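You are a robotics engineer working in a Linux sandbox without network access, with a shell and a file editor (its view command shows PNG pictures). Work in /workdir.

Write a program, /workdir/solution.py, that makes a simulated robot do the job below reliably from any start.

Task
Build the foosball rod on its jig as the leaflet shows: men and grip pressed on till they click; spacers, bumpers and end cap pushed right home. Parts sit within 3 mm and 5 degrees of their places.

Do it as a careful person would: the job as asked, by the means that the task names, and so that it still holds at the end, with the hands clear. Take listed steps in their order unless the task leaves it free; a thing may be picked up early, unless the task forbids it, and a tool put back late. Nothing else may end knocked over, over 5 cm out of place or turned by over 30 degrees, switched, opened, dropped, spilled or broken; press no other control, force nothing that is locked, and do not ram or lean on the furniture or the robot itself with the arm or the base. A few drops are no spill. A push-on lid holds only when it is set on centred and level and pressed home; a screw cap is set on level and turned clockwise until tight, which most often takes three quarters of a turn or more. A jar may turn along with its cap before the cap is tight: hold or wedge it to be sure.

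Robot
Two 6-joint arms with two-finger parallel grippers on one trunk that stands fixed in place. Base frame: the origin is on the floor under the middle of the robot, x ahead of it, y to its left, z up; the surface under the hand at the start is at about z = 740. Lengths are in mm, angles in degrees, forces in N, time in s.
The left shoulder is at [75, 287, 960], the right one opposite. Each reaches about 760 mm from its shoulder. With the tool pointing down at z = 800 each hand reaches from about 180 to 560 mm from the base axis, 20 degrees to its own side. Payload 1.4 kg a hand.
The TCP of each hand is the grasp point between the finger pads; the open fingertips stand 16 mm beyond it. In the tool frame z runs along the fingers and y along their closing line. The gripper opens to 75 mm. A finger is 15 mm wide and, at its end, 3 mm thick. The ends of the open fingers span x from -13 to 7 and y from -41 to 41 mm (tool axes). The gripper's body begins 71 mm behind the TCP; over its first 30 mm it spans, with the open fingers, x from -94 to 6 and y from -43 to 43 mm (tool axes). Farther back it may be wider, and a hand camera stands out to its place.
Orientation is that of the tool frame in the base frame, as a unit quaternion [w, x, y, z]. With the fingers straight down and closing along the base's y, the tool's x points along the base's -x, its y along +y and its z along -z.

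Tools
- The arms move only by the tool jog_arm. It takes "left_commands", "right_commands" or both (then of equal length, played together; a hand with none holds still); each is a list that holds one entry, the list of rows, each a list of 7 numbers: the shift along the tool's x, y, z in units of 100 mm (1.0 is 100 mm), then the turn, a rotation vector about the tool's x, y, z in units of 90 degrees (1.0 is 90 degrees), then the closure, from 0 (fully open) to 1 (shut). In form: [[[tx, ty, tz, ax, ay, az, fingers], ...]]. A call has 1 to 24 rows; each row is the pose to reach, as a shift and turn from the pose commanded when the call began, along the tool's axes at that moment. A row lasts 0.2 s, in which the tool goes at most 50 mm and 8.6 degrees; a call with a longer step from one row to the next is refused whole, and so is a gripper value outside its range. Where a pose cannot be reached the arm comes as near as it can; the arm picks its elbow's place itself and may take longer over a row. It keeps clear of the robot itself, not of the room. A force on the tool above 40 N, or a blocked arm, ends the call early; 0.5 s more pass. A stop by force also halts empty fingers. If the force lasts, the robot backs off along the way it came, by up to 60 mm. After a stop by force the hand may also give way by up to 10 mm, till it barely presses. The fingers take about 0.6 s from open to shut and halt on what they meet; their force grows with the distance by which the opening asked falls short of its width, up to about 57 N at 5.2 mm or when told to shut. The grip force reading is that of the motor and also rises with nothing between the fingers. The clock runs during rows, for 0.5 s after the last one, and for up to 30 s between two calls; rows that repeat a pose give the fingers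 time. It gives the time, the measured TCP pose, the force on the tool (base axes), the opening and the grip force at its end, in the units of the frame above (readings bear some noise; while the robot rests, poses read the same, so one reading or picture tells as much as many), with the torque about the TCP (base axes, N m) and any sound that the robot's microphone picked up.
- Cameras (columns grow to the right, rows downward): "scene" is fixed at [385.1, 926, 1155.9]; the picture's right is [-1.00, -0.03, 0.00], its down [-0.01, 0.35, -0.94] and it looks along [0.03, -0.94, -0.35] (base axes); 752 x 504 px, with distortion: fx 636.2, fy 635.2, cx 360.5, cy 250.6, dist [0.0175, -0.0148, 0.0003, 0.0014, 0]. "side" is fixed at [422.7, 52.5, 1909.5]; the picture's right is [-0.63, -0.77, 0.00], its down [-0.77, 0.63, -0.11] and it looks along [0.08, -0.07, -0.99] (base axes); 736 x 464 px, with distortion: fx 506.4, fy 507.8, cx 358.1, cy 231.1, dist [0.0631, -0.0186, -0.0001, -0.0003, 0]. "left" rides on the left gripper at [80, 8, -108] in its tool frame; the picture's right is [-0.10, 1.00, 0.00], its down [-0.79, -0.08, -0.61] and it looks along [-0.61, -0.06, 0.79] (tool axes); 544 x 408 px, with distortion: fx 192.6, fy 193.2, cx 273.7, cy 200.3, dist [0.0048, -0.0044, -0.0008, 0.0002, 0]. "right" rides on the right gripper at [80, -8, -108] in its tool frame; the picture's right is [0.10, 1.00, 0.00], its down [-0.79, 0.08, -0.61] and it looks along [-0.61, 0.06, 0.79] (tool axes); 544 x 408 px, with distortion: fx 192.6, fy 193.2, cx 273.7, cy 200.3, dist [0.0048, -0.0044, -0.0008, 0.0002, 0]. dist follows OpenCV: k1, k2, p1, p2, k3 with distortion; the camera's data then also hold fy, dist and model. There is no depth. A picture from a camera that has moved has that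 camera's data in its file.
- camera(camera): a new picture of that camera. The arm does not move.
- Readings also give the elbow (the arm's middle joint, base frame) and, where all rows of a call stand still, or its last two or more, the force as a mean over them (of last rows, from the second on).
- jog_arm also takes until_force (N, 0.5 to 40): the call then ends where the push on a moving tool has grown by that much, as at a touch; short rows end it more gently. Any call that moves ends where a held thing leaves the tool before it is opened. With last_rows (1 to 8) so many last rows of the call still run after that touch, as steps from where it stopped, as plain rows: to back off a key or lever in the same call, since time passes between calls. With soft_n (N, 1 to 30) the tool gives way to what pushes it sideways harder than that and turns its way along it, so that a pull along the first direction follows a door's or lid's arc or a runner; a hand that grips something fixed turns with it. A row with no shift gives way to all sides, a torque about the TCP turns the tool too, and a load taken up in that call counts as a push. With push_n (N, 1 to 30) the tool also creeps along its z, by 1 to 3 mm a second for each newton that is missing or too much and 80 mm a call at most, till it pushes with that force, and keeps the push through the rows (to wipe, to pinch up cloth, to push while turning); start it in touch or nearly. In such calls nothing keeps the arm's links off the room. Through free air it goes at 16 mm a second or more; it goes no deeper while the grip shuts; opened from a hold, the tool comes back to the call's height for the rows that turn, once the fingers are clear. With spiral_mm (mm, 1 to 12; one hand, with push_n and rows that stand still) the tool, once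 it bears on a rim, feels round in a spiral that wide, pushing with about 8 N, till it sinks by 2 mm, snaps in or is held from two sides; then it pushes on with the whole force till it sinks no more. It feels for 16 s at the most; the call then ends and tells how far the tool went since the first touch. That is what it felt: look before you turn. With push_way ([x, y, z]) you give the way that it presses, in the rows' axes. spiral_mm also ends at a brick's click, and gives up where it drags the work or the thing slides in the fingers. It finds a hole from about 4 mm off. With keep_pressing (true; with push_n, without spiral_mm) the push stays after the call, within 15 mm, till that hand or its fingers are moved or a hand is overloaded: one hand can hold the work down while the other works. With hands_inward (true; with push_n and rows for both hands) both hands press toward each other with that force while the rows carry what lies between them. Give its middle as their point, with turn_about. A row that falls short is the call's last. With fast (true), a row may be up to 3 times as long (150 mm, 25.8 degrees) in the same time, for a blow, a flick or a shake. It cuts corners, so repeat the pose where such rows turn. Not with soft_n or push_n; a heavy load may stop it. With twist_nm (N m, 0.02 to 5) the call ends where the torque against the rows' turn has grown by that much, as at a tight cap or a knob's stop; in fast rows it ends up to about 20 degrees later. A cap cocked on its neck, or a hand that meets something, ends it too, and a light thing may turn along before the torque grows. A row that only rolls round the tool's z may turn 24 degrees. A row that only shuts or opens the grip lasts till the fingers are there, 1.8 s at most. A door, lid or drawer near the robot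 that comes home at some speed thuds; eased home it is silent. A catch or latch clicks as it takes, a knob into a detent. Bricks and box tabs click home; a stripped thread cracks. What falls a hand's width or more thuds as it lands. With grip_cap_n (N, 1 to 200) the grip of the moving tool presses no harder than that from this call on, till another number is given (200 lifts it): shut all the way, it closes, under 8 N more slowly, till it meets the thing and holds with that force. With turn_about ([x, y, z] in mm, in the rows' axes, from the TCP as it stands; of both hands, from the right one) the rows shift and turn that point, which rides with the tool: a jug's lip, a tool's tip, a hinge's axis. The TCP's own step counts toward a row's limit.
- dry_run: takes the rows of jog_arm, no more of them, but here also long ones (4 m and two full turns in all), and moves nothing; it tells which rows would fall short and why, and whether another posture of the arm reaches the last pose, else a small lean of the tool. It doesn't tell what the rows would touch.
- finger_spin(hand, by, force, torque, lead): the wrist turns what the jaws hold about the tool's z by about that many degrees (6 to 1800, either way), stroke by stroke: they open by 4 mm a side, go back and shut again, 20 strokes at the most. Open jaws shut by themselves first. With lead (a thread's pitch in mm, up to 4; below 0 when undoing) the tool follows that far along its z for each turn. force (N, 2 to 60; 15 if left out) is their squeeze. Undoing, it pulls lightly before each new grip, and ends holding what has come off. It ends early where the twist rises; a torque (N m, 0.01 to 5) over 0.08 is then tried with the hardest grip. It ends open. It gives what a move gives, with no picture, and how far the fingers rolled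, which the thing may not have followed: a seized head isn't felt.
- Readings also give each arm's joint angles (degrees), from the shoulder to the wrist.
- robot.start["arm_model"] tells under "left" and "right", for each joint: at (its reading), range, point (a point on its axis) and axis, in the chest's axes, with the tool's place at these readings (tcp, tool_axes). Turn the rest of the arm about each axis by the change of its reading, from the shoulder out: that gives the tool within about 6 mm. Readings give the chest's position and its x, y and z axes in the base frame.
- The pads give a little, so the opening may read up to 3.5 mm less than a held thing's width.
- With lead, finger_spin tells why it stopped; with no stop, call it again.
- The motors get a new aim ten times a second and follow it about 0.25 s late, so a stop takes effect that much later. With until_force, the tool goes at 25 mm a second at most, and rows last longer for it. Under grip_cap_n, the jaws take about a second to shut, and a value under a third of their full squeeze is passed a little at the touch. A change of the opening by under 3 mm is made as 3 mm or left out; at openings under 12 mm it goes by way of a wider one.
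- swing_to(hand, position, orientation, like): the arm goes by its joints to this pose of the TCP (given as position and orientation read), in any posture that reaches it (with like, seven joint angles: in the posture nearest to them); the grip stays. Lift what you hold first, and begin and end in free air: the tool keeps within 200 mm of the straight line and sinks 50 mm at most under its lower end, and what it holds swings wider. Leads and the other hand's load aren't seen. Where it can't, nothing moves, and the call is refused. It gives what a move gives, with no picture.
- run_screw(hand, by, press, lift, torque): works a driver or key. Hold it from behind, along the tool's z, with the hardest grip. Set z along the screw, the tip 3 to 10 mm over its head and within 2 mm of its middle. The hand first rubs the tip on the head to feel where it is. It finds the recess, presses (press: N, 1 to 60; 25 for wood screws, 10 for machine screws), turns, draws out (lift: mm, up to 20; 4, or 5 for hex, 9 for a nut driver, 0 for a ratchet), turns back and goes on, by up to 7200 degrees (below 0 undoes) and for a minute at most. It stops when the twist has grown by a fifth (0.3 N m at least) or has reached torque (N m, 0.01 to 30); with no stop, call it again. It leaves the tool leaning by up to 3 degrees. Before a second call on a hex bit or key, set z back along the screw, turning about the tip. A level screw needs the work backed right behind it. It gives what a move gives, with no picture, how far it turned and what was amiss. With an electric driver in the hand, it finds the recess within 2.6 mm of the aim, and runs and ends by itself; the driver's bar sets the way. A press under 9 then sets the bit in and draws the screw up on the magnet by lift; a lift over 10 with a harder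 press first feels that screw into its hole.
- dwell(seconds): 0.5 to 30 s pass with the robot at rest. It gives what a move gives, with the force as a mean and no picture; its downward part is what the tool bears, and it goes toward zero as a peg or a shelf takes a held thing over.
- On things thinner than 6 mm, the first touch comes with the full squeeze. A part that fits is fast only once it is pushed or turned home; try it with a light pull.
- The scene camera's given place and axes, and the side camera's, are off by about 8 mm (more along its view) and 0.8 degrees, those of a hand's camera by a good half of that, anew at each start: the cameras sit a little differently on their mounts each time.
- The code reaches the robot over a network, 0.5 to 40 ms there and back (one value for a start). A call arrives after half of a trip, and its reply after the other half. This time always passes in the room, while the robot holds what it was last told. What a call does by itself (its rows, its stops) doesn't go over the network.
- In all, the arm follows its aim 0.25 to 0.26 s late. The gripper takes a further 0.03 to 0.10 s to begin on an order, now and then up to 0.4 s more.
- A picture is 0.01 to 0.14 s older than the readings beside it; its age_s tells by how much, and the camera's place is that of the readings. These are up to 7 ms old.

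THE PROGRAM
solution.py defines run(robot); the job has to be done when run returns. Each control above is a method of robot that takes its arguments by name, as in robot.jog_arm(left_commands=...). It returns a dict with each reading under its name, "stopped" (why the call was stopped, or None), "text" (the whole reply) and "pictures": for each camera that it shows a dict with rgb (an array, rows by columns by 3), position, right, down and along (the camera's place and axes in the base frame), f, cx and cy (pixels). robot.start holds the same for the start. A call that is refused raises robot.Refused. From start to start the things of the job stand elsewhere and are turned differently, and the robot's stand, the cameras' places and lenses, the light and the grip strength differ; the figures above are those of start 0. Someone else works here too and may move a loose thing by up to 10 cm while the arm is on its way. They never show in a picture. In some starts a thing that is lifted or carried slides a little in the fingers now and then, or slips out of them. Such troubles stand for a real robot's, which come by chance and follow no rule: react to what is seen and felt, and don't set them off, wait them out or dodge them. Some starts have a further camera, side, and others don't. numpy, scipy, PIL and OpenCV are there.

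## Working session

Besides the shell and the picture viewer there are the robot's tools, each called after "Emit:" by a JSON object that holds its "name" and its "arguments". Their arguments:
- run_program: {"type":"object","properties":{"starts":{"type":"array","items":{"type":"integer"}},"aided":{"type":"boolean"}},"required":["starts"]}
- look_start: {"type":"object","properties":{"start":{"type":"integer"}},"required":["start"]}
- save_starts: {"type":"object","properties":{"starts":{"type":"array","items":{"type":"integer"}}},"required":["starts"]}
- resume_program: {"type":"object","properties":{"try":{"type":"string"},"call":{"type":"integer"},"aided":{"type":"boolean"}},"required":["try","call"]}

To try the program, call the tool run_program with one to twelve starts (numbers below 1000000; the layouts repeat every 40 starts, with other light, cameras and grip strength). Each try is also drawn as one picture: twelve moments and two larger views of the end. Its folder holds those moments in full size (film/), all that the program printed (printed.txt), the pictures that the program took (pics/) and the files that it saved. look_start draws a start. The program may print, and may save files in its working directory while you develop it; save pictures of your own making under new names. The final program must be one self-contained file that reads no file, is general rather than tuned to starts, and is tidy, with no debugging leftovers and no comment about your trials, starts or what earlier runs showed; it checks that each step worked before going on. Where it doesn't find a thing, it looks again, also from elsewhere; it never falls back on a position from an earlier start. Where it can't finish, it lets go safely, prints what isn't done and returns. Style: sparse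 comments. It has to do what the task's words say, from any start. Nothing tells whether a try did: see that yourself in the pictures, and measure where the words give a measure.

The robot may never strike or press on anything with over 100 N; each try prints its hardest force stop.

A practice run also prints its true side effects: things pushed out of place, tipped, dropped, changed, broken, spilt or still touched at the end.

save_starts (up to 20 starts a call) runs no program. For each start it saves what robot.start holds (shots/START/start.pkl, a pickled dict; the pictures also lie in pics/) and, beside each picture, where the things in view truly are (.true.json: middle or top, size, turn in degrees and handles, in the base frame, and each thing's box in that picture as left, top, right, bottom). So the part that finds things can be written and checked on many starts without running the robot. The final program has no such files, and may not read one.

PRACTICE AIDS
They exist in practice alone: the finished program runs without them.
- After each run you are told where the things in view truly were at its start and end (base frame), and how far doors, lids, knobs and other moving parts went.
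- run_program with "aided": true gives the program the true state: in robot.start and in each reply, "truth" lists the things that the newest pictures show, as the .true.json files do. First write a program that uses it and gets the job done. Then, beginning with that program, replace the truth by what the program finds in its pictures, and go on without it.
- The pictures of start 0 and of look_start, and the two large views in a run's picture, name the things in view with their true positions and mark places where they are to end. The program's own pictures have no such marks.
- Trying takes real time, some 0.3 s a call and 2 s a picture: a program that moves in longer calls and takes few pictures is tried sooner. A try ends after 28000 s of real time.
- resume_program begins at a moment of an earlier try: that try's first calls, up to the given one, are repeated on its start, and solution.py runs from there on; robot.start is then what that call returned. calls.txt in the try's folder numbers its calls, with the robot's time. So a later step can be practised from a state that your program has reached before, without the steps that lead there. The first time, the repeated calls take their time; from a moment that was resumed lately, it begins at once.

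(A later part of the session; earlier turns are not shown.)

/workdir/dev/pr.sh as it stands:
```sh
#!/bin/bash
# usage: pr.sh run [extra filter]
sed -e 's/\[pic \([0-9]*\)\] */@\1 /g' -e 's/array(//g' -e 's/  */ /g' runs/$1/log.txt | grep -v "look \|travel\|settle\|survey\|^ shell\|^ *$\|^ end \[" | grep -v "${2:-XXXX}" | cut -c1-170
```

```bash
cd /workdir; dev/pr.sh 026_start30 | sed -n '/^spacer at/,$p' | head -40; echo; dev/pr.sh 026_start37 "enter\|TRUE\|before\|^ tube\|^ end " | sed -n '/^grip at/,$p' | cut -c1-130 | head -120
```

```text
spacer at [-184. 362. 29.] [0.12 0.99 0. ] left grasp 155 cost 0.9
 refind 0.68 104 [-0.3 -0.3 0.4 4.1 -0.8 0.1]
 refind 0.67 119 [ 0.3 0.6 0.1 2.5 -3.4 -0.1]
 gripped 25.9 0 [-2.5 -0.5 -2.1 -0.6 1. 0.1]
 @397 in hand 0 0.67 102 [-0.3 -0.1 -2.1 -0. 0.1 0.1] 0.67 0.67 0.67 0.67 0.66
 @399 in hand 0 0.59 96 [-0.4 0. -1.9 -0. 0.6 0.1] 0.59 0.59 0.59 0.58 0.57
TAP [0.5 0. ] [0. 0.]
 @404 in hand 0 0.54 102 [-0.3 -0. -2.2 -0. 0.1 0.1] 0.54 0.54 0.54
 before [-1.7 0. -0.6] [ 0.01 -1. -0. ]
 @408 in hand 0 0.56 103 [-0.3 -0. -2.2 -0. 0.2 0.1] 0.56 0.57 0.57
 before [-0.6 0.7 0.6] [ 0. -1. -0.]
 TRUE [ -0.89 474.69 48.41] 
 enter 2.5 2.2 [-1.09 1.41 0.79] 25.9 
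 bore [ 2.5 -3. 2.9] [ 0.2 -3.9 7.9]
 enter 5.5 1.8 [-1.39 5.2 0.05] 25.9 
 enter 9.0 3.0 [-0.8 8.09 -1.08] 25.9 
 @413 in hand 0 0.59 102 [-0.4 -0. -2.1 -0. 0.2 0.1] 0.59 0.59 0.59 0.59 0.58
TAP [0.5 0. ] [ 0.1 -1.9]
 @418 in hand 0 0.54 103 [-0.4 0. -2.3 -0. -0.2 0.1] 0.54 0.54 0.54
 before [-0.7 -0.5 0.5] [ 0.01 -1. -0.01]
 @420 in hand 0 0.54 103 [-0.4 0. -2.3 -0. -0.2 0.1] 0.54 0.54 0.54
 before [-0.7 -0.3 0.3] [ 0.01 -1. -0.01]
 TRUE [ -2.69 473.72 47.14] 
 enter 2.5 2.4 [-1.4 1.4 -0.4] 25.9 
 bore [ 1.2 -0.5 3. ] [ 0.4 -2.9 8. ]
 enter 5.5 3.0 [-1.2 4.79 -1.34] 25.9 
 enter 9.0 8.2 [-0.19 6.79 -0.57] 25.5 
 @425 in hand 3 0.71 116 [ -1. -0. -2.5 -0.5 -27.8 0.9] 0.25 0.15 0.28 0.71 0.73
TAP [-0.5 0.5] [ 0.2 -2.4]
Trouble with the left spacer: the hand doesn't get where it should.
== checkpoint 429 t=581.1 cpu=43
Trouble with the left spacer: there is no place to put the spacer.
== checkpoint 430 t=582.4 cpu=44
Trouble with the left spacer: there is no place to put the spacer.
== checkpoint 431 t=583.7 cpu=44
Trouble with the left spacer: there is no place to put the spacer.
== checkpoint 432 t=585.1 cpu=44
Trouble with the left spacer: there is no place to put the spacer.
== checkpoint 433 t=586.4 cpu=44
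Trouble with the left spacer: there is no place to put the spacer.

grip at [-122. -394. 31.] [ 0.02 -1. -0. ] right grasp 206 cost 2.5
 refind 0.66 114 [0.5 0. 0.8 4.9 0.1 1.3]
 refind 0.62 128 [ 0.6 -1.2 0. 1.2 -0. -1.8]
 gripped 34.2 0 [-2.3 0.5 -2.9 -0.4 0.7 -0.6]
 @645 in hand 3 0.65 79 [-2.5 -0.2 -0.9 0. 2.4 -0.1] 0.48 0.48 0.60 0.65 0.65
 @648 in hand 0 0.50 82 [-0.3 0.1 -0.1 0. 0.9 -0.2] 0.50 0.50 0.51 0.57 0.56
TAP [0.5 0. ] [0. 0.]
 @653 in hand 0 0.52 81 [-0.3 0.1 -0.1 0.1 0.7 -0.2] 0.52 0.53 0.53
 bore [2.4 1.6 3.6] [ 0. 2.8 60.6]
 @658 in hand 0 0.48 80 [-0.3 0. 0.3 0. 0.6 -0.1] 0.48 0.50 0.50 0.57 0.57
TAP [0.5 0. ] [0. 1.4]
 @661 in hand 0 0.49 79 [-0.3 0.1 0.2 0. 0.5 -0.1] 0.49 0.50 0.51
 bore [0.4 1.7 3.2] [-1.4 2.9 60.2]
 @666 in hand 0 0.47 79 [-0.3 0.1 0. 0. 0.6 -0.1] 0.47 0.48 0.49 0.57 0.58
TAP [ 1. -0.5] [-0.7 2.2]
 @670 in hand 0 0.50 79 [-0.3 0.1 0.1 0. 0.6 -0.1] 0.50 0.52 0.52
 bore [ 1.2 -2.5 2.2] [ 0.9 1.8 59.2]
 @675 in hand 1 0.52 81 [-0.2 0. 0.3 -0. 0.5 -0. ] 0.49 0.52 0.51 0.57 0.58
TAP [ 0. -0.5] [0.1 2. ]
 @679 in hand 0 0.52 81 [-0.2 -0. 0.3 -0. 0.2 -0. ] 0.52 0.52 0.52
 @682 in hand 0 0.53 81 [-0.2 0. 0.3 -0. 0.2 -0. ] 0.53 0.53 0.53
 bore [-0.6 -0.8 1.1] [ 0.2 1.5 58.1]
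 @687 in hand 0 0.52 81 [-0.2 0. 0.3 -0. 0.1 -0. ] 0.52 0.52 0.52 0.56 0.58
TAP [1.5 0.5] [0.1 1.7]
 @691 in hand 0 0.53 81 [-0.2 0. 0.2 -0. 0.3 -0. ] 0.53 0.54 0.53
 @695 in hand 1 0.52 81 [-0.2 -0. 0.3 -0. 0.3 0. ] 0.50 0.52 0.50
 @699 in hand 0 0.51 83 [-0.2 -0. 0.4 0. 0.1 0. ] 0.51 0.51 0.51
 bore [-0.7 -1. 0.9] [-1.2 0. 57.9]
 @704 in hand 0 0.51 82 [-0.2 0. 0.2 -0. 0.1 0. ] 0.51 0.49 0.51 0.53 0.56
TAP [2. 1.] [-0.5 0.9]
 @708 in hand 0 0.50 83 [-0.2 -0.1 0.5 0. 0.2 0. ] 0.50 0.50 0.50
 @710 in hand 0 0.50 83 [-0.2 -0.1 0.5 0. 0. 0. ] 0.50 0.50 0.50
 bore [ 0.6 -0.8 1.3] [-1.5 -0.3 58.3]
 @715 in hand 0 0.49 84 [-0.2 -0.1 0.5 0. 0.1 0. ] 0.49 0.50 0.49 0.56 0.57
TAP [-2.5 -0.5] [-1. 0.3]
 @720 in hand 0 0.52 83 [-0.1 0. 0.4 0. -0.2 -0. ] 0.52 0.51 0.52
 @724 in hand 0 0.50 83 [-0.2 -0. 0.4 0. 0.1 -0. ] 0.50 0.50 0.50
 @726 in hand 0 0.50 83 [-0.2 -0. 0.3 0. 0.2 -0. ] 0.50 0.50 0.50
 bore [-2.9 -0.4 1.9] [-0.2 -1.6 58.9]
 @731 in hand 0 0.50 84 [-0.2 -0.1 0.5 0. 0.3 -0. ] 0.50 0.49 0.50 0.55 0.57
TAP [3. 1.] [-0.6 -0.6]
 @736 in hand 0 0.49 83 [-0.2 -0. 0.3 0. 0.2 -0. ] 0.49 0.48 0.49
 @739 in hand 0 0.49 84 [-0.2 -0.1 0.4 0. 0.2 -0. ] 0.49 0.48 0.49
 @743 in hand 0 0.50 83 [-0.2 -0.1 0.5 0. 0.3 -0. ] 0.50 0.50 0.50
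 bore [3.8 0.2 0.4] [-1.1 1.2 57.4]
 @748 in hand 0 0.48 83 [-0.2 -0. 0.3 0. -0.2 -0. ] 0.48 0.49 0.48 0.53 0.54
TAP [-2.5 0. ] [-0.8 0.3]
 @753 in hand 0 0.50 83 [-0.2 -0. 0.3 0. -0.2 -0. ] 0.50 0.49 0.50
 bore [-2.1 1.6 0.9] [-1. -0.1 57.9]
 @758 in hand 0 0.50 84 [-0.2 -0.1 0.5 0. 0.3 -0. ] 0.50 0.50 0.50 0.57 0.57
TAP [3.5 0.5] [-0.9 0.1]
 @763 in hand 0 0.50 83 [-0.2 -0.1 0.5 0. 0.3 -0. ] 0.50 0.48 0.50
 @765 in hand 0 0.49 83 [-0.2 -0.1 0.5 0. 0.3 -0. ] 0.49 0.48 0.49
 @768 in hand 0 0.50 84 [-0.2 -0.1 0.5 0. 0.3 -0. ] 0.50 0.48 0.50
 bore [ 3.7 -0.2 0.6] [-1.7 2. 57.6]
 @773 in hand 0 0.48 83 [-0.2 -0.1 0.4 0. -0.2 -0. ] 0.48 0.48 0.48 0.51 0.54
TAP [4. 0.] [-1.3 1.1]
 @777 in hand 0 0.54 82 [-0.2 0. 0.2 0. -0. -0.1] 0.54 0.52 0.54
 @781 in hand 0 0.51 83 [-0.2 -0. 0.4 0. 0.1 -0. ] 0.51 0.51 0.51
 @785 in hand 0 0.51 83 [-0.2 -0. 0.4 0. 0.1 -0. ] 0.51 0.51 0.51
 bore [ 0. -5.1 2.6] [-1.7 -2.5 59.6]
 @790 in hand 0 0.53 83 [-0.2 -0. 0.3 -0. 0.4 -0. ] 0.53 0.51 0.53 0.57 0.57
TAP [4. 0.] [-1.5 -0.7]
 @795 in hand 0 0.51 83 [-0.1 -0. 0.4 0. -0. -0. ] 0.51 0.51 0.51
 @799 in hand 0 0.49 83 [-0.2 -0. 0.4 0. 0.1 -0.1] 0.49 0.48 0.49
 @802 in hand 0 0.50 83 [-0.2 -0. 0.4 0. 0.2 -0. ] 0.50 0.50 0.50
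 bore [ 0.4 -3.1 1.8] [-3. -2.6 58.8]
Trouble with the right grip: the grip doesn't go on the rod.
== checkpoint 806 t=1136.7 cpu=65
 stage at [-121. -395. 30.6] [ 68. -68. 70.] 0.22419612980526674
 @814 in hand 0 0.66 80 [-0.2 0. -0.4 0. 1. -0.1] 0.66 0.66 0.66 0.66 0.67
 refind 0.59 118 [-0.2 1.2 1.6 5.9 -0.3 -0.1]
missing []
grip at [-121. -393. 31.] [ 0. -1. -0.] right grasp 194 cost 2.5
 refind 0.65 109 [-0.4 0.8 0.8 5. 0.5 2.8]
 refind 0.64 136 [ 0.5 -1.5 -0.1 0.8 0.4 -2.4]
 gripped 32.2 0 [-3.2 -1. -1. -0. 0.3 -0.4]
 @845 in hand 0 0.62 93 [-0.7 -0.1 -1.4 0. -0.5 -0. ] 0.62 0.62 0.62 0.62 0.63
 @848 in hand 0 0.56 95 [-0.7 -0.1 -1.3 0.1 -0.6 -0.2] 0.56 0.55 0.56 0.54 0.53
TAP [0.5 0. ] [0. 0.]
 @853 in hand 0 0.57 96 [-0.7 -0. -1.5 0.1 -0.7 -0.2] 0.57 0.57 0.58
 @857 in hand 0 0.57 96 [-0.7 -0. -1.5 0.1 -0.7 -0.2] 0.57 0.57 0.58
 @861 in hand 0 0.58 96 [-0.7 -0.1 -1.4 0.1 -0.7 -0.2] 0.58 0.58 0.58
 bore [1.8 0.6 1. ] [ 0.4 1.7 58. ]
 @866 in hand 0 0.54 100 [-0.7 -0.1 -1.1 0.1 -0.7 -0.2] 0.54 0.54 0.48 0.54 0.55
TAP [ 0.5 -0.5] [0.2 0.8]
 @870 in hand 0 0.59 100 [-0.7 -0. -1.2 0.1 -0.7 -0.2] 0.59 0.60 0.59
 @874 in hand 0 0.58 100 [-0.7 -0. -1.3 0.1 -0.7 -0.2] 0.58 0.58 0.58
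 @876 in hand 0 0.58 100 [-0.7 -0.1 -1.2 0.1 -0.7 -0.2] 0.58 0.58 0.58
 bore [-2.6 -0.7 1. ] [-1.7 -1. 58. ]
 @881 in hand 0 0.59 101 [-0.7 -0. -1.3 0.1 -0.8 -0.2] 0.59 0.59 0.59 0.60 0.52
TAP [ 1. -0.5] [-0.8 -0.1]
 @885 in hand 0 0.58 100 [-0.7 -0.1 -1.2 0.1 -0.7 -0.2] 0.58 0.58 0.58
 bore [1.2 0.4 2.2] [-1.2 1.5 59.2]
 @890 in hand 0 0.54 101 [-0.7 -0. -1.3 0.1 -0.7 -0.2] 0.54 0.56 0.56 0.55 0.55
TAP [ 1.5 -1. ] [-1. 0.7]
 @894 in hand 0 0.59 100 [-0.7 -0.1 -1.2 0.1 -0.7 -0.2] 0.59 0.60 0.59
 bore [-0.5 -2.2 1.5] [-1.3 -0.2 58.5]
 @899 in hand 0 0.59 100 [-0.7 -0.1 -1.2 0.1 -0.7 -0.2] 0.59 0.60 0.59 0.57 0.56
TAP [-1.5 0. ] [-1.2 0.3]
 @904 in hand 0 0.59 100 [-0.7 -0.1 -1.2 0.1 -0.7 -0.2] 0.59 0.60 0.59
 @908 in hand 0 0.59 100 [-0.7 -0.1 -1.2 0.1 -0.7 -0.2] 0.59 0.61 0.59
 bore [-2.4 0.3 2.7] [-1.6 -1.2 59.7]
 @913 in hand 0 0.53 96 [-0.7 -0.1 -1.5 0.1 -0.8 -0.2] 0.53 0.54 0.53 0.50 0.50
TAP [2.5 0. ] [-1.4 -0.5]
 @918 in hand 0 0.54 97 [-0.7 -0.1 -1.4 0.1 -0.7 -0.1] 0.54 0.55 0.55
 bore [ 6.5 -0. 1.8] [ 0.8 4.1 58.8]
 @923 in hand 0 0.53 97 [-0.7 -0.1 -1.4 0.1 -0.8 -0.1] 0.53 0.54 0.53 0.53 0.36
TAP [2.5 0. ] [-0.3 1.8]
 @927 in hand 0 0.57 95 [-0.7 0. -1.6 0.1 -0.8 -0.2] 0.57 0.57 0.57
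 @931 in hand 0 0.57 95 [-0.7 -0. -1.6 0.1 -0.8 -0.2] 0.57 0.57 0.58
 @935 in hand 0 0.57 95 [-0.7 0. -1.6 0.1 -0.8 -0.2] 0.57 0.57 0.57
 bore [-3.4 -4.2 1.6] [-2.2 -3.6 58.6]
 @940 in hand 0 0.56 96 [-0.7 -0. -1.5 0.1 -0.8 -0.1] 0.56 0.57 0.57 0.56 0.54
TAP [2.5 0. ] [-1.3 -0.9]
 @945 in hand 0 0.55 97 [-0.7 -0.1 -1.4 0.1 -0.8 -0.1] 0.55 0.56 0.55
 @949 in hand 0 0.55 97 [-0.7 -0.1 -1.4 0.1 -0.7 -0.1] 0.55 0.55 0.55
 @953 in hand 0 0.55 97 [-0.7 -0.1 -1.4 0.1 -0.8 -0.1] 0.55 0.56 0.56
 bore [ 3.9 -0.6 1.2] [-0.6 1.4 58.2]
 @958 in hand 0 0.55 97 [-0.7 -0.1 -1.4 0.1 -0.8 -0.1] 0.55 0.55 0.55 0.54 0.37
```

```bash
cd /workdir; cat dev/pic.py; for n in 1 6 7 16 31 32 34 35 37; do echo $n $(grep -h "^grip at\|^cap at" runs/026_start$n/log.txt | sed 's/  */ /g; s/ cost.*//' | tr '\n' ';'); done; for n in 3 11 15; do echo $n $(grep -h "^grip at\|stage at.*-395" runs/023_start$n/log.txt | sed 's/  */ /g; s/ cost.*//' | tr '\n' ';'); done; grep -h " end " runs/026_start37/log.txt | head -20; grep -n "^grip at" -A14 runs/026_start1/log.txt | grep -o "pic [0-9]*" | tr '\n' ' '
```

```text
# usage: pic.py scale x0,y0,x1,y1 run:pic[,pic..] ...
exec(open('/workdir/dev/env2.py').read())
s=float(sys.argv[1]); x0,y0,x1,y1=map(int,sys.argv[2].split(',')); ims=[]
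for a in sys.argv[3:]:
    name,ks=a.split(':'); log=load_run(name)
    first=open(f'/workdir/runs/{name}/log.txt').readline()
    off=int(first.split()[2]) if first.startswith('== checkpoint') else 0
    for k in map(int,ks.split(',')):
        while log[k-off][0]!='camera': k+=1
        _,kw,r=log[k-off]; im=r['pictures'][kw['camera']]['rgb'][y0:y1,x0:x1,::-1].astype(float)
        im=cv2.resize((255*(im/255)**0.7).astype(np.uint8),None,fx=s,fy=s,interpolation=cv2.INTER_CUBIC)
        cv2.putText(im,f'{name[9:]}:{k}',(3,14),0,0.5,(0,255,255),1); ims.append(im)
mont(ims,max(1,min(len(ims),int(1620//ims[0].shape[1]))),'/workdir/v/a.png')
1 cap at [-121. 395. 28.] [-0. -1. 0.] left grasp 109;grip at [-120. -395. 31.] [ 0.01 1. -0. ] right grasp 203;
6 cap at [-121. 395. 28.] [ 0.02 -1. -0. ] left grasp 109;grip at [-120. -395. 31.] [ 0.02 1. -0. ] right grasp 10;
7 cap at [-121. 397. 28.] [ 0. -1. 0.] left grasp 109;grip at [-121. -395. 31.] [0. 1. 0.] right grasp 10;
16 cap at [-121. 395. 28.] [-0. -1. -0.] left grasp 109;grip at [-121. -395. 31.] [ 0. 1. -0.] right grasp 202;
31 cap at [-121. 395. 28.] [-0.01 -1. -0. ] left grasp 13;grip at [-121. -395. 31.] [-0.01 1. 0. ] right grasp 202;
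32 cap at [-121. 395. 28.] [ 0.01 -1. -0. ] left grasp 13;grip at [-120. -395. 31.] [ 0.02 1. -0. ] right grasp 107;
34 cap at [-121. 395. 28.] [ 0.01 -1. -0. ] left grasp 13;grip at [-121. -395. 31.] [ 0. 1. -0.] right grasp 202;
35 cap at [-121. 395. 28.] [-0. -1. -0.] left grasp 109;grip at [-120. -395. 31.] [ 0.02 1. -0. ] right grasp 202;
37 cap at [-121. 395. 28.] [ 0.01 -1. -0. ] left grasp 109;grip at [-122. -394. 31.] [ 0.02 -1. -0. ] right grasp 206;grip at [-121. -393. 31.] [ 0. -1. -0.] right grasp 194;
3 grip at [-121. -394. 31.] [ 0.01 1. -0. ] right grasp 10; stage at [-121. -395. 30.6] [ 68. -68. 70.] 0.4124681169939014;grip at [-121. -394. 36.] [-0.01 -1. 0. ] right grasp 2;
11 grip at [-121. -395. 31.] [0. 1. 0.] right grasp 202; stage at [-121. -395. 30.6] [ 68. -68. 70.] 0.16273337935724494;grip at [-121. -394. 31.] [ 0. -1. -0.] right grasp 194;
15 grip at [-121. -395. 31.] [ 0. 1. -0.] right grasp 202; stage at [-121. -395. 30.6] [ 69. -69. 70.] 0.23691506482931676;grip at [-120. -395. 31.] [ 0. -1. -0.] right grasp 194;
      end [ 0.1 -1.  -0.1] 0.00 0.1
      end [-0.1  1.   0.1] 0.19 0.6
      end [ 0.2  0.  -1. ] 0.00 0.1
      end [-0.2 -0.   1. ] -0.14 2.3
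      end [-0.  1. -0.] 0.00 0.1
      end [ 0. -1.  0.] 0.24 0.5
      end [ 0.5  0.  -0.9] 0.00 0.1
      end [-0.5 -0.   0.9] -0.14 2.2
      end [ 0.2 -0.8 -0.5] 0.00 0.1
      end [-0.2  0.8  0.5] 0.12 0.5
      end [ 0.5 -0.2 -0.8] 0.00 0.1
      end [-0.5  0.2  0.8] -0.14 1.9
      end [ 0.2  0.9 -0.4] 0.00 0.1
      end [-0.2 -0.9  0.4] 0.25 1.1
      end [ 0.5 -0.2 -0.9] 0.00 0.1
      end [-0.5  0.2  0.9] -0.14 2.0
      end [ 0.   1.  -0.1] -0.10 0.3
      end [-0.  -1.   0.1] 0.00 0.1
      end [ 0.  1. -0.] 0.03 0.2
      end [-0. -1.  0.] 0.26 0.7
pic 599 pic 601 pic 603 pic 609 pic 611 
```

```bash
cd /workdir; wc -l src/*.py; ls; ls runs | tail -20
```

```text
   154 src/a_base.py
   297 src/b_vision.py
    95 src/c_shapes.py
   224 src/d_arm.py
   176 src/e_plan.py
   342 src/f_find.py
   260 src/g_job.py
   540 src/h_steps.py
  2088 total
build.py
crop.py
dev
mont.py
pics
runs
shots
solution.py
src
src_bak_023
src_bak_023b
src_bak_026
src_old1
start0
v
023_start2
023_start3
023_start4
023_start6
023_start7
023_start9
024_start11
025_start11
026_start1
026_start16
026_start18
026_start30
026_start31
026_start32
026_start33
026_start34
026_start35
026_start37
026_start6
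026_start7
```

```bash
cd /workdir; cat src/h_steps.py | sed -n 1,330p
```

```text
# ---------------------------------------------------------------- the steps

SEATS = pose(np.c_[0 * NESTS, NESTS, 0 * NESTS + AXIS])
ROD_SEAT = pose([0, 0, AXIS])
ROLLS = np.arange(-10, 66, 5.0)
PUSH = {"spacer": 6, "bumper": 14, "cap": 17, "grip": 30}
FLEX = 0.47  # mm a newton by which the readings run ahead of a tool that pushes


class Job(Cell):

    # -------- laying a thing where it can be taken better

    def shell_spots(self, thing):
        """Free places on the table, with the shell level or else aslant, and the cost of fitting it from each."""
        G, middle = GRASPS[thing.kind], MIDDLES[thing.kind]
        relief = Relief([*self.bodies([thing]), (ROD, ROD_SEAT)])
        x, y, yaw = grid((-150, -135, -120, -80), np.arange(-440, 441, 20), (0, -20, 20, -45, 45, -75, 75)).T
        spots = pose(np.c_[x, y, 0 * x + 7 - middle[2]], rz(yaw))
        feet = carry(spots, np.r_[thing.shape.hull[::3], thing.shape.middles])
        free = (relief.clearance(feet * [1, 1, 0], 8) > -0.5) & (feet[..., 0].min(1) > TABLE_EDGE + 18)
        spots, yaw, tools = spots[free], yaw[free], G.tools[G.final & (G.openings > 40)]
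        seats = SEATS[self.free_seats(thing.kind) or [2]]
        onward = np.min([(access(a, spots[:, None] @ tools, relief, 44) + access(a, seats[:, None] @ tools, BARE, 38).min(0)).min(1)
                         for a in self.arms], 0)
        cost = np.minimum(onward, 6) + np.abs(yaw) / 200 + norm(place(spots) - place(thing.pose), axis=1) / 2000
        best = np.argsort(cost)[:200]
        options = [(spots[best], cost[best])]
        for roll, pitch in ((0, 0), (45, 0), (-45, 0), *((0, s * a) for a in (12, 25, 40, 55, 70) for s in (1, -1))):
            M = spots[best[::2]] @ twist(np.r_[ORIGIN, roll, pitch, 0], [HEAD if pitch > 0 else FOOT, 0, middle[2]])
            lift = 4 - carry(M, thing.shape.hull)[..., 2].min(1)
            options.append((shifted(M, np.outer(lift, EZ)), cost[best[::2]] + 2 + abs(roll + pitch) / 30))
        return [np.concatenate(column) for column in zip(*options)]

    def tube_spots(self, thing, in_hand, s):
        """Ways to stand the tube in a free cradle, or to lay it on the table, on that side."""
        relief, shape = self.relief(thing), thing.shape
        yaw, lean = grid((-90, 0, 90), np.arange(-40, 53, 15 if abs(in_hand[1, 2]) > 0.7 else 2)).T
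        R = rz(yaw) @ ry(-lean) @ DOWN @ pose(R=in_hand)
        flat, level = np.abs(R[:, 2, 2]) > cos(2), np.abs(R[:, 2, 2]) < sin(2)
        options = []
        for x, y in grid((-165, -135), np.arange(-60, 320, 40) * s):
            if relief.clearance(np.array([[x, y, 0]]), int(shape.half) + 30) > -0.5:
                options += [(shifted(M, [x, y, shape.half if down else shape.radius]), 1.5 - down / 2 - y * s / 1000)
                            for M, down in zip(R[flat | level], flat[flat | level])]
        for x, y, z in [CRADLES[kind] for kind in (("spacer", "bumper") if shape.bore else (thing.kind,))]:
            if relief.clearance(np.array([[x, y * s, 18]]), 18) > -0.5:
                options += [(shifted(M, [x, y * s, z]), 0) for M in R[level & (np.abs(R[:, 1, 2]) > 0.9)]]
        return np.array([M for M, _ in options]).reshape(-1, 4, 4), np.array([cost for _, cost in options])

    def best_spot(self, arm, thing, in_hand, s, relief, spots=None):
        """Where to put the thing, held like that, and the cost."""
        spots, cost = self.tube_spots(thing, in_hand, s) if thing.kind in TUBES else spots or self.shell_spots(thing)
        if not len(spots):
            return None, np.inf
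        cost = cost + access(arm, spots @ inv(in_hand), relief, 40)
        return spots[cost.argmin()], cost.min()

    def restage(self, thing, s=1):
        G, relief, options = GRASPS[thing.kind], self.relief(thing), []
        spots = None if thing.kind in TUBES else self.shell_spots(thing)
        for arm in self.arms:
            picks = self.picks(arm, thing)
            for k in np.argsort(picks)[:min(80, np.isfinite(picks).sum())]:
                if all(picks[k] < cost - 0.5 for cost, _, _ in options):
                    in_hand = as_gripped(thing.kind, inv(G.tools[k]))
                    options.append((picks[k] + self.best_spot(arm, thing, in_hand, s, relief, spots)[1], arm, k))
        cost, arm, k = min(options, key=lambda o: o[0], default=(np.inf, None, None))
        if not np.isfinite(cost):
            self.lose(thing, "lies where it can't be taken")
        print(f"restage {thing.kind} at {place(thing.pose).round()} {arm.name} grasp {k} cost {cost:.1f}")  #D
        self.pick(arm, thing, G.tools[k], G.openings[k])
        self.set_aside(arm, s)

    def set_aside(self, arm, s):
        spot, cost = self.best_spot(arm, arm.held, arm.in_hand, s, self.relief(arm.held))
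        if not np.isfinite(cost):
            raise Trouble(f"there is no place to put the {NAMES[arm.held.kind]}")
        print("    stage at", place(spot), rotvec(spot).round(), cost)  #D
        self.put_down(arm, spot)

    # -------- shells

    def free_seats(self, kind):
        taken = [t.pose[1, 3] for t in self.things if t.kind == kind and t.fitted]
        return [j for j, y in enumerate(NESTS) if all(abs(y - other) > 50 for other in taken)]

    def fit_shell(self, kind):
        """Fits the shell that costs least, or else lays one where it can be taken for fitting."""
        G, free, shells = GRASPS[kind], self.free_seats(kind), self.loose(kind)
        if not shells:
            raise Trouble(f"a {NAMES[kind]} wasn't found")
        picks = {(t, arm): self.picks(arm, t) for t in shells for arm in self.arms}
        fits = {arm: np.where(G.final, access(arm, SEATS[free][:, None] @ G.tools, BARE, 38), np.inf) for arm in self.arms}
        table = np.array([np.min([(picks[t, arm] + fits[arm]).min(1) for arm in self.arms], 0) for t in shells])
        rows, columns = linear_sum_assignment(np.minimum(table, 4))
        i, j = min(zip(rows, columns), key=lambda pair: table[pair])
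        if table[i, j] >= 4:
            return self.restage(min(shells, key=lambda t: min(picks[t, arm].min() for arm in self.arms)))
        thing = shells[i]
        arm = min(self.arms, key=lambda a: (picks[thing, a] + fits[a][j]).min())
        k = (picks[thing, arm] + fits[arm][j]).argmin()
        print(f"{kind} at {place(thing.pose)[:2].round()} {angle(*thing.pose[:2, 0]):.0f} {arm.name} grasp {k} -> {free[j]}")  #D
        self.pick(arm, thing, G.tools[k], G.openings[k])
        self.seat_shell(arm, SEATS[free[j]])

    def seat_shell(self, arm, seat):
        thing, plain = arm.held, arm.held.kind == "plain"
        self.travel(arm, shifted(seat @ inv(arm.in_hand), EZ * 22))
        self.look(arm, SLIP)
        out, across, bias = arm.outward, np.cross(EZ, arm.outward), 0.0
        for attempt in range(4):
            if not np.isfinite(access(arm, (seat @ inv(arm.in_hand))[None], BARE, 38)[0]):
                raise Trouble(f"the {NAMES[thing.kind]} sits badly in the hand")
            # A soft arm that bears down creeps outward, so the shell starts short of its place and is swept over it.
            start = shifted(seat, across * bias - out * (1.5 + 0.7 * attempt))
            self.hover(arm, shifted(start, EZ * (7 if plain else 9)))
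            tool, t = start @ inv(arm.in_hand), np.arange(18)
            way = arm.way(tool, 2.5)
            wobble = np.outer(sin(t * 72) * np.minimum(t, 17 - t).clip(0, 2) * (1 + 0.2 * attempt), across)
            sweep = shifted(tool, np.outer(np.minimum(t / 15, 1) * (4.5 + attempt), out))
            arm.follow([*way, *sweep], np.outer(np.r_[np.zeros(len(way)), np.full(18, 1.5)], -EZ),
                       np.r_[np.zeros((len(way), 6)), arm.inch(wobble)])
            self.look(arm)
            miss = gap(thing.pose, seat)
            print("    down", miss.round(1), arm.force.round(1))  #D
            if in_nest(miss, 0) if plain else miss[2] < 2.6 + 0.5 * attempt and self.snap(arm):
                break
            bias = np.clip(bias - 0.6 * miss[:3] @ across, -3, 3)
        else:
            raise Trouble(f"the {NAMES[thing.kind]} doesn't go home")
        self.let_go(arm)
        thing.fitted, thing.pose = not plain, seat
        view = self.look(arm)
        if plain:
            self.refind(thing, view, spread(1.5, 2))
            miss = gap(thing.pose, seat)
            print("    left at", miss.round(1))  #D
            if not in_nest(miss, 0.2 * self.setbacks):
                raise Trouble("a plain shell isn't down in its nest")
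            thing.fitted, thing.pose = True, shifted(seat, miss[:3].clip(-0.8, 0.8) * [1, 1, 0])

    def hover(self, arm, goal):
        """Brings the held shell to the goal, by sight."""
        arm.slide(goal @ inv(arm.in_hand), 6)
        for _ in range(3):
            settle({arm: goal @ inv(arm.in_hand)}, (0.7, 0.7, 2.5), 4)
            self.look(arm)
            print("    over", gap(arm.held.pose, goal).round(1))  #D
            if norm(gap(arm.held.pose, goal)[:2]) < 1:
                return

    def snap(self, arm):
        """Presses in harder and harder strokes, partly along the fingers to spare the wrist, till the halves click."""
        way = arm.goal[:3, 2] * [0.5, 0.5, 0] - EZ
        for peak in (19, 25, 31):
            stroke = np.r_[np.arange(2.5, peak, 2.5), [peak] * 4, np.arange(peak - 6, 1, -6), 1, 1]
            reply = arm.follow([arm.goal] * len(stroke), np.outer(stroke, way))
            print("    press", peak, arm.force.round(1))  #D
            self.still_held(arm)
            if clicked(reply) or reply["stopped"]:
                break
        return clicked(reply)

    # -------- the rod

    def rod_grasp(self, arm):
        y, lean, tilt, side = grid(np.r_[180, 330:450:20], np.arange(0, 76, 5), (-30, -15, 0, 15), (1, -1)).T
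        grasps = pose(np.outer(y * arm.s, EY), ry(-lean) @ rz(90 * arm.s * side) @ DOWN @ ry(tilt)) @ pose([0, 0, -3])
        relief = Relief([(JIG, np.eye(4)), *(t.body for t in self.things)])
        cost = sum(access(arm, M @ grasps, relief, 34) for M in (self.rod.pose, ROD_SEAT))
        cost += (lean + np.abs(tilt)) / 60 + 0.4 * (y > 180) + np.where(side < 0, 0.3, 0.6 * (y > 340))
        print("rod grasp", arm.name, [v[cost.argmin()] for v in (y, lean, tilt, side, cost)])  #D
        if not np.isfinite(cost.min()):
            raise Trouble("the rod is out of reach")
        return grasps[cost.argmin()]

    def spot_rod(self, views, slack):
        """Sees where the rod is: across by its edges, along by its pins or men. Returns how far that is from its seat."""
        rod, free = self.rod, 0.6 if self.laden else 0.01
        fit = Fit(views, [rod.body], place(rod.pose), spread((0.6, free, 0.6), (0.12, free, 0.12)) * slack ** 2, self.bodies([rod]))
        rod.pose, rod.score = fit.move @ rod.pose, fit.score
        slide, roll, score = find_pins(views, rod.pose)
        if score > 0.38 and not self.laden:
            rod.pose = rod.pose @ pose(slide * EY, ry(roll * (abs(roll) > 35)))
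        print(f"    rod {fit.score:.2f} {fit.count} {fit.x.round(1)} pins {slide} {roll} {score:.2f} at {gap(rod.pose, ROD_SEAT).round(1)}")  #D
        return gap(rod.pose, ROD_SEAT)

    def look_at_rod(self, slack=1.0):
        views = [self.look(arm) for arm in self.arms]
        if self.arms[0].held:
            if min(arm.width for arm in self.arms) < 8:
                raise Trouble("the rod slipped out of a hand")
            poses = [arm.tool @ arm.taken for arm in self.arms]
            ys = [inv(arm.taken)[1, 3] for arm in self.arms]
            a, b = (carry(M, EY * y) for M, y in zip(poses, ys))
            y, x = unit(a - b), unit(np.cross(a - b, poses[0][:3, 2] + poses[1][:3, 2]))
            self.rod.pose = pose((a + b - y * sum(ys)) / 2, np.c_[x, y, np.cross(x, y)])
        miss = self.spot_rod(views, slack)
        for arm in self.arms:
            arm.in_hand = inv(arm.tool) @ self.rod.pose
        return miss

    def holding(self, M):
        """The poses of both hands that put the rod at M."""
        return {arm: M @ inv(arm.in_hand) for arm in self.arms}

    def bear(self, load):
        for arm in self.arms:
            arm.load = load

    def fit_rod(self):
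        for thing in self.loose():
            x, y, _ = carry(thing.pose, thing.shape.hull).T
            if x.min() < 22 and x.max() > -22 and np.abs(y).min() < ROD_END + 70 and not self.laden:
                return self.restage(thing, np.sign(y.mean()))
        grasps = {arm: self.rod_grasp(arm) for arm in self.arms}
        for arm, grasp in grasps.items():
            self.travel(arm, shifted(self.rod.pose @ grasp @ pose([0, 0, -25]), EZ * 25), 34)
        self.look_at_rod(2)
        move({arm: self.rod.pose @ grasp @ pose([0, 0, -22]) for arm, grasp in grasps.items()})
        self.look_at_rod()
        goals = {arm: self.rod.pose @ grasp for arm, grasp in grasps.items()}
        move(goals, 6)
        settle(goals, 1.2, 3)
        grip(self.arms, 0)
        print("    gripped", [(a.width, a.force) for a in self.arms])  #D
        if not all(11 < arm.width < 20 for arm in self.arms):
            raise Trouble("the jaws missed the rod")
        for arm in self.arms:
            arm.held, arm.span = self.rod, arm.width
            arm.in_hand = arm.taken = inv(arm.tool) @ self.rod.pose
        self.carry_rod(ROD_SEAT)
        for roll in (0, 0) if self.laden else (0, 8, -8, 0, 16, -16):
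            if self.seat_rod(ROD_SEAT @ ry(roll)):
                self.release_rod()
                return self.check_seat()
        if not self.laden:
            self.carry_rod(ROD_REST)
            self.lower_rod(ROD_REST)
        raise Trouble("the rod doesn't go home")

    def carry_rod(self, M):
        """Lifts the rod and brings it over M."""
        self.bear(3.5 if self.laden else 2.5)
        here, height = self.rod.pose, max(self.rod.pose[2, 3] + 20, 80 - 15 * self.laden)
        move(self.holding(shifted(here, EZ * (height - here[2, 3]))), 10)
        move(self.holding(shifted(M, EZ * (height - M[2, 3]))), 12)
        self.look_at_rod(3)

    def lower_rod(self, M):
        """Brings the rod to just over M, by sight, and sets it down."""
        over = shifted(M, EZ * 10)
        self.bear(3.5 if self.laden else 2.5)
        move(self.holding(over), 6)
        for _ in range(3):
            settle(self.holding(over), (0.8, 1.2, 2), 3)
            self.look_at_rod()
            miss = gap(self.rod.pose, over)
            if abs(miss[0]) + 4.2 * abs(miss[5]) < 1.5 and abs(miss[1]) < 2:
                break
        move(self.holding(M), 2.5)
        self.bear(0.8)

    def seat_rod(self, seat):
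        """Sets the rod down and draws it to and fro till its pins drop in. Tells whether they then hold it both ways."""
        self.lower_rod(seat)
        goals, t, ends = self.holding(seat), np.arange(24), []
        shake = np.outer(1.5 * sin(t * 75), EX)
        for k in range(5):
            pull = np.outer(np.interp(t, (0, 21), (-0.5 * (k > 0), 1)) * 3.3 * (-1) ** k, EY)
            play({arm: arm.orders([M] * 24, pull) + arm.inch(shake) for arm, M in goals.items()})
            ends.append(np.mean([arm.tool[1, 3] - M[1, 3] for arm, M in goals.items()]))
            print("    drawn", round(ends[-1], 1), [(gap(a.tool, M)[:3].round(1), a.force) for a, M in goals.items()])  #D
            caught = k > 0 and abs(ends[-1] - ends[-2]) < 10 and abs(ends[-1] + ends[-2]) < 18
            if caught:
                break
        middle = shifted(seat, EY * np.mean(ends[-2:]) * caught)
        play({arm: arm.orders([M] * 6, np.outer(np.linspace(1, 0, 6), pull[-1])) for arm, M in self.holding(middle).items()})
        self.rod.pose = seat
        return caught

    def check_seat(self):
        """Sees from near by whether the rod, with all that is fixed on it, lies in its place."""
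        rod = self.rod
        rod.fitted, rod.pose = False, shifted(ROD_SEAT, EZ * 0.5)
        if not self.free_seats("striped"):
            bodies = [(ROD, ROD_SEAT), *(t.body for t in self.things if t.fitted)]
            rod.shape = Shape([(carry(inv(ROD_SEAT) @ M, part), material) for shape, M in bodies
                               for part, material in zip(shape.parts, shape.material)])
        miss = self.spot_rod([view for arm in self.arms for view in self.views_of(arm, (0, 150 * arm.s, AXIS), 170)], 3)
        if rod.score < 0.25 or not rod_is_in(miss, 0.3 * self.setbacks):
            raise Trouble("the rod isn't down in its place")
        rod.fitted, rod.shape, rod.pose = True, ROD, shifted(ROD_SEAT, EY * miss[1].clip(-0.8, 0.8))
        self.checked = len(self.undone()) == 1

    def release_rod(self):
        for arm in self.arms:
            arm.stay()
            arm.held, arm.load = None, 0
        move({arm: arm.goal for arm in self.arms})
        grip(self.arms, 34)
        move({arm: arm.goal @ pose([0, 0, -35]) for arm in self.arms}, 8)

    # -------- rings, cap and grip

    def threading(self, arm, kind, in_hand, start):
        """The best roll of the hand about the rod for taking a tube, held like that, on from start, and the cost."""
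        ys = np.array([start, HOMES[kind] if goes_home(kind, in_hand) else ROD_END - 45])
        tools = on_rod(arm.s, ys[:, None], ROLLS) @ inv(in_hand)
        cost = access(arm, tools, BARE, 36).sum(0) + np.abs(ROLLS) / 60
        cost += np.maximum(min(PUSH[kind], 26) - arm.strength(tools[1], EY), 0) / 4
        return ROLLS[cost.argmin()], cost.min()

    def fit_tube(self, kind, arm):
        """Puts a tube on that arm's end of the rod, or else lays it where it can be taken for that."""
        G, s = GRASPS[kind], arm.s
        thing = min(self.loose(kind), key=lambda t: norm(place(t.pose) - [-100, 400 * s, 0]) - 300 * t.threaded(s), default=None)
        if thing is None:
            raise Trouble(f"a {NAMES[kind]} wasn't found")
        if thing.threaded(s):
            y = abs(thing.pose[1, 3])
            options = [(*self.threading(arm, kind, inv(G.tools[k]), y), k) for k in range(0, len(G.tools), 96)
                       if G.final[k] and goes_home(kind, inv(G.tools[k]))]
            roll, _, k = min(options, key=lambda o: o[1] + G.costs[o[2]] / 2)
            thing.pose = on_rod(s, y, roll)
            self.take(arm, thing, G.tools[k], G.openings[k])
        else:
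```

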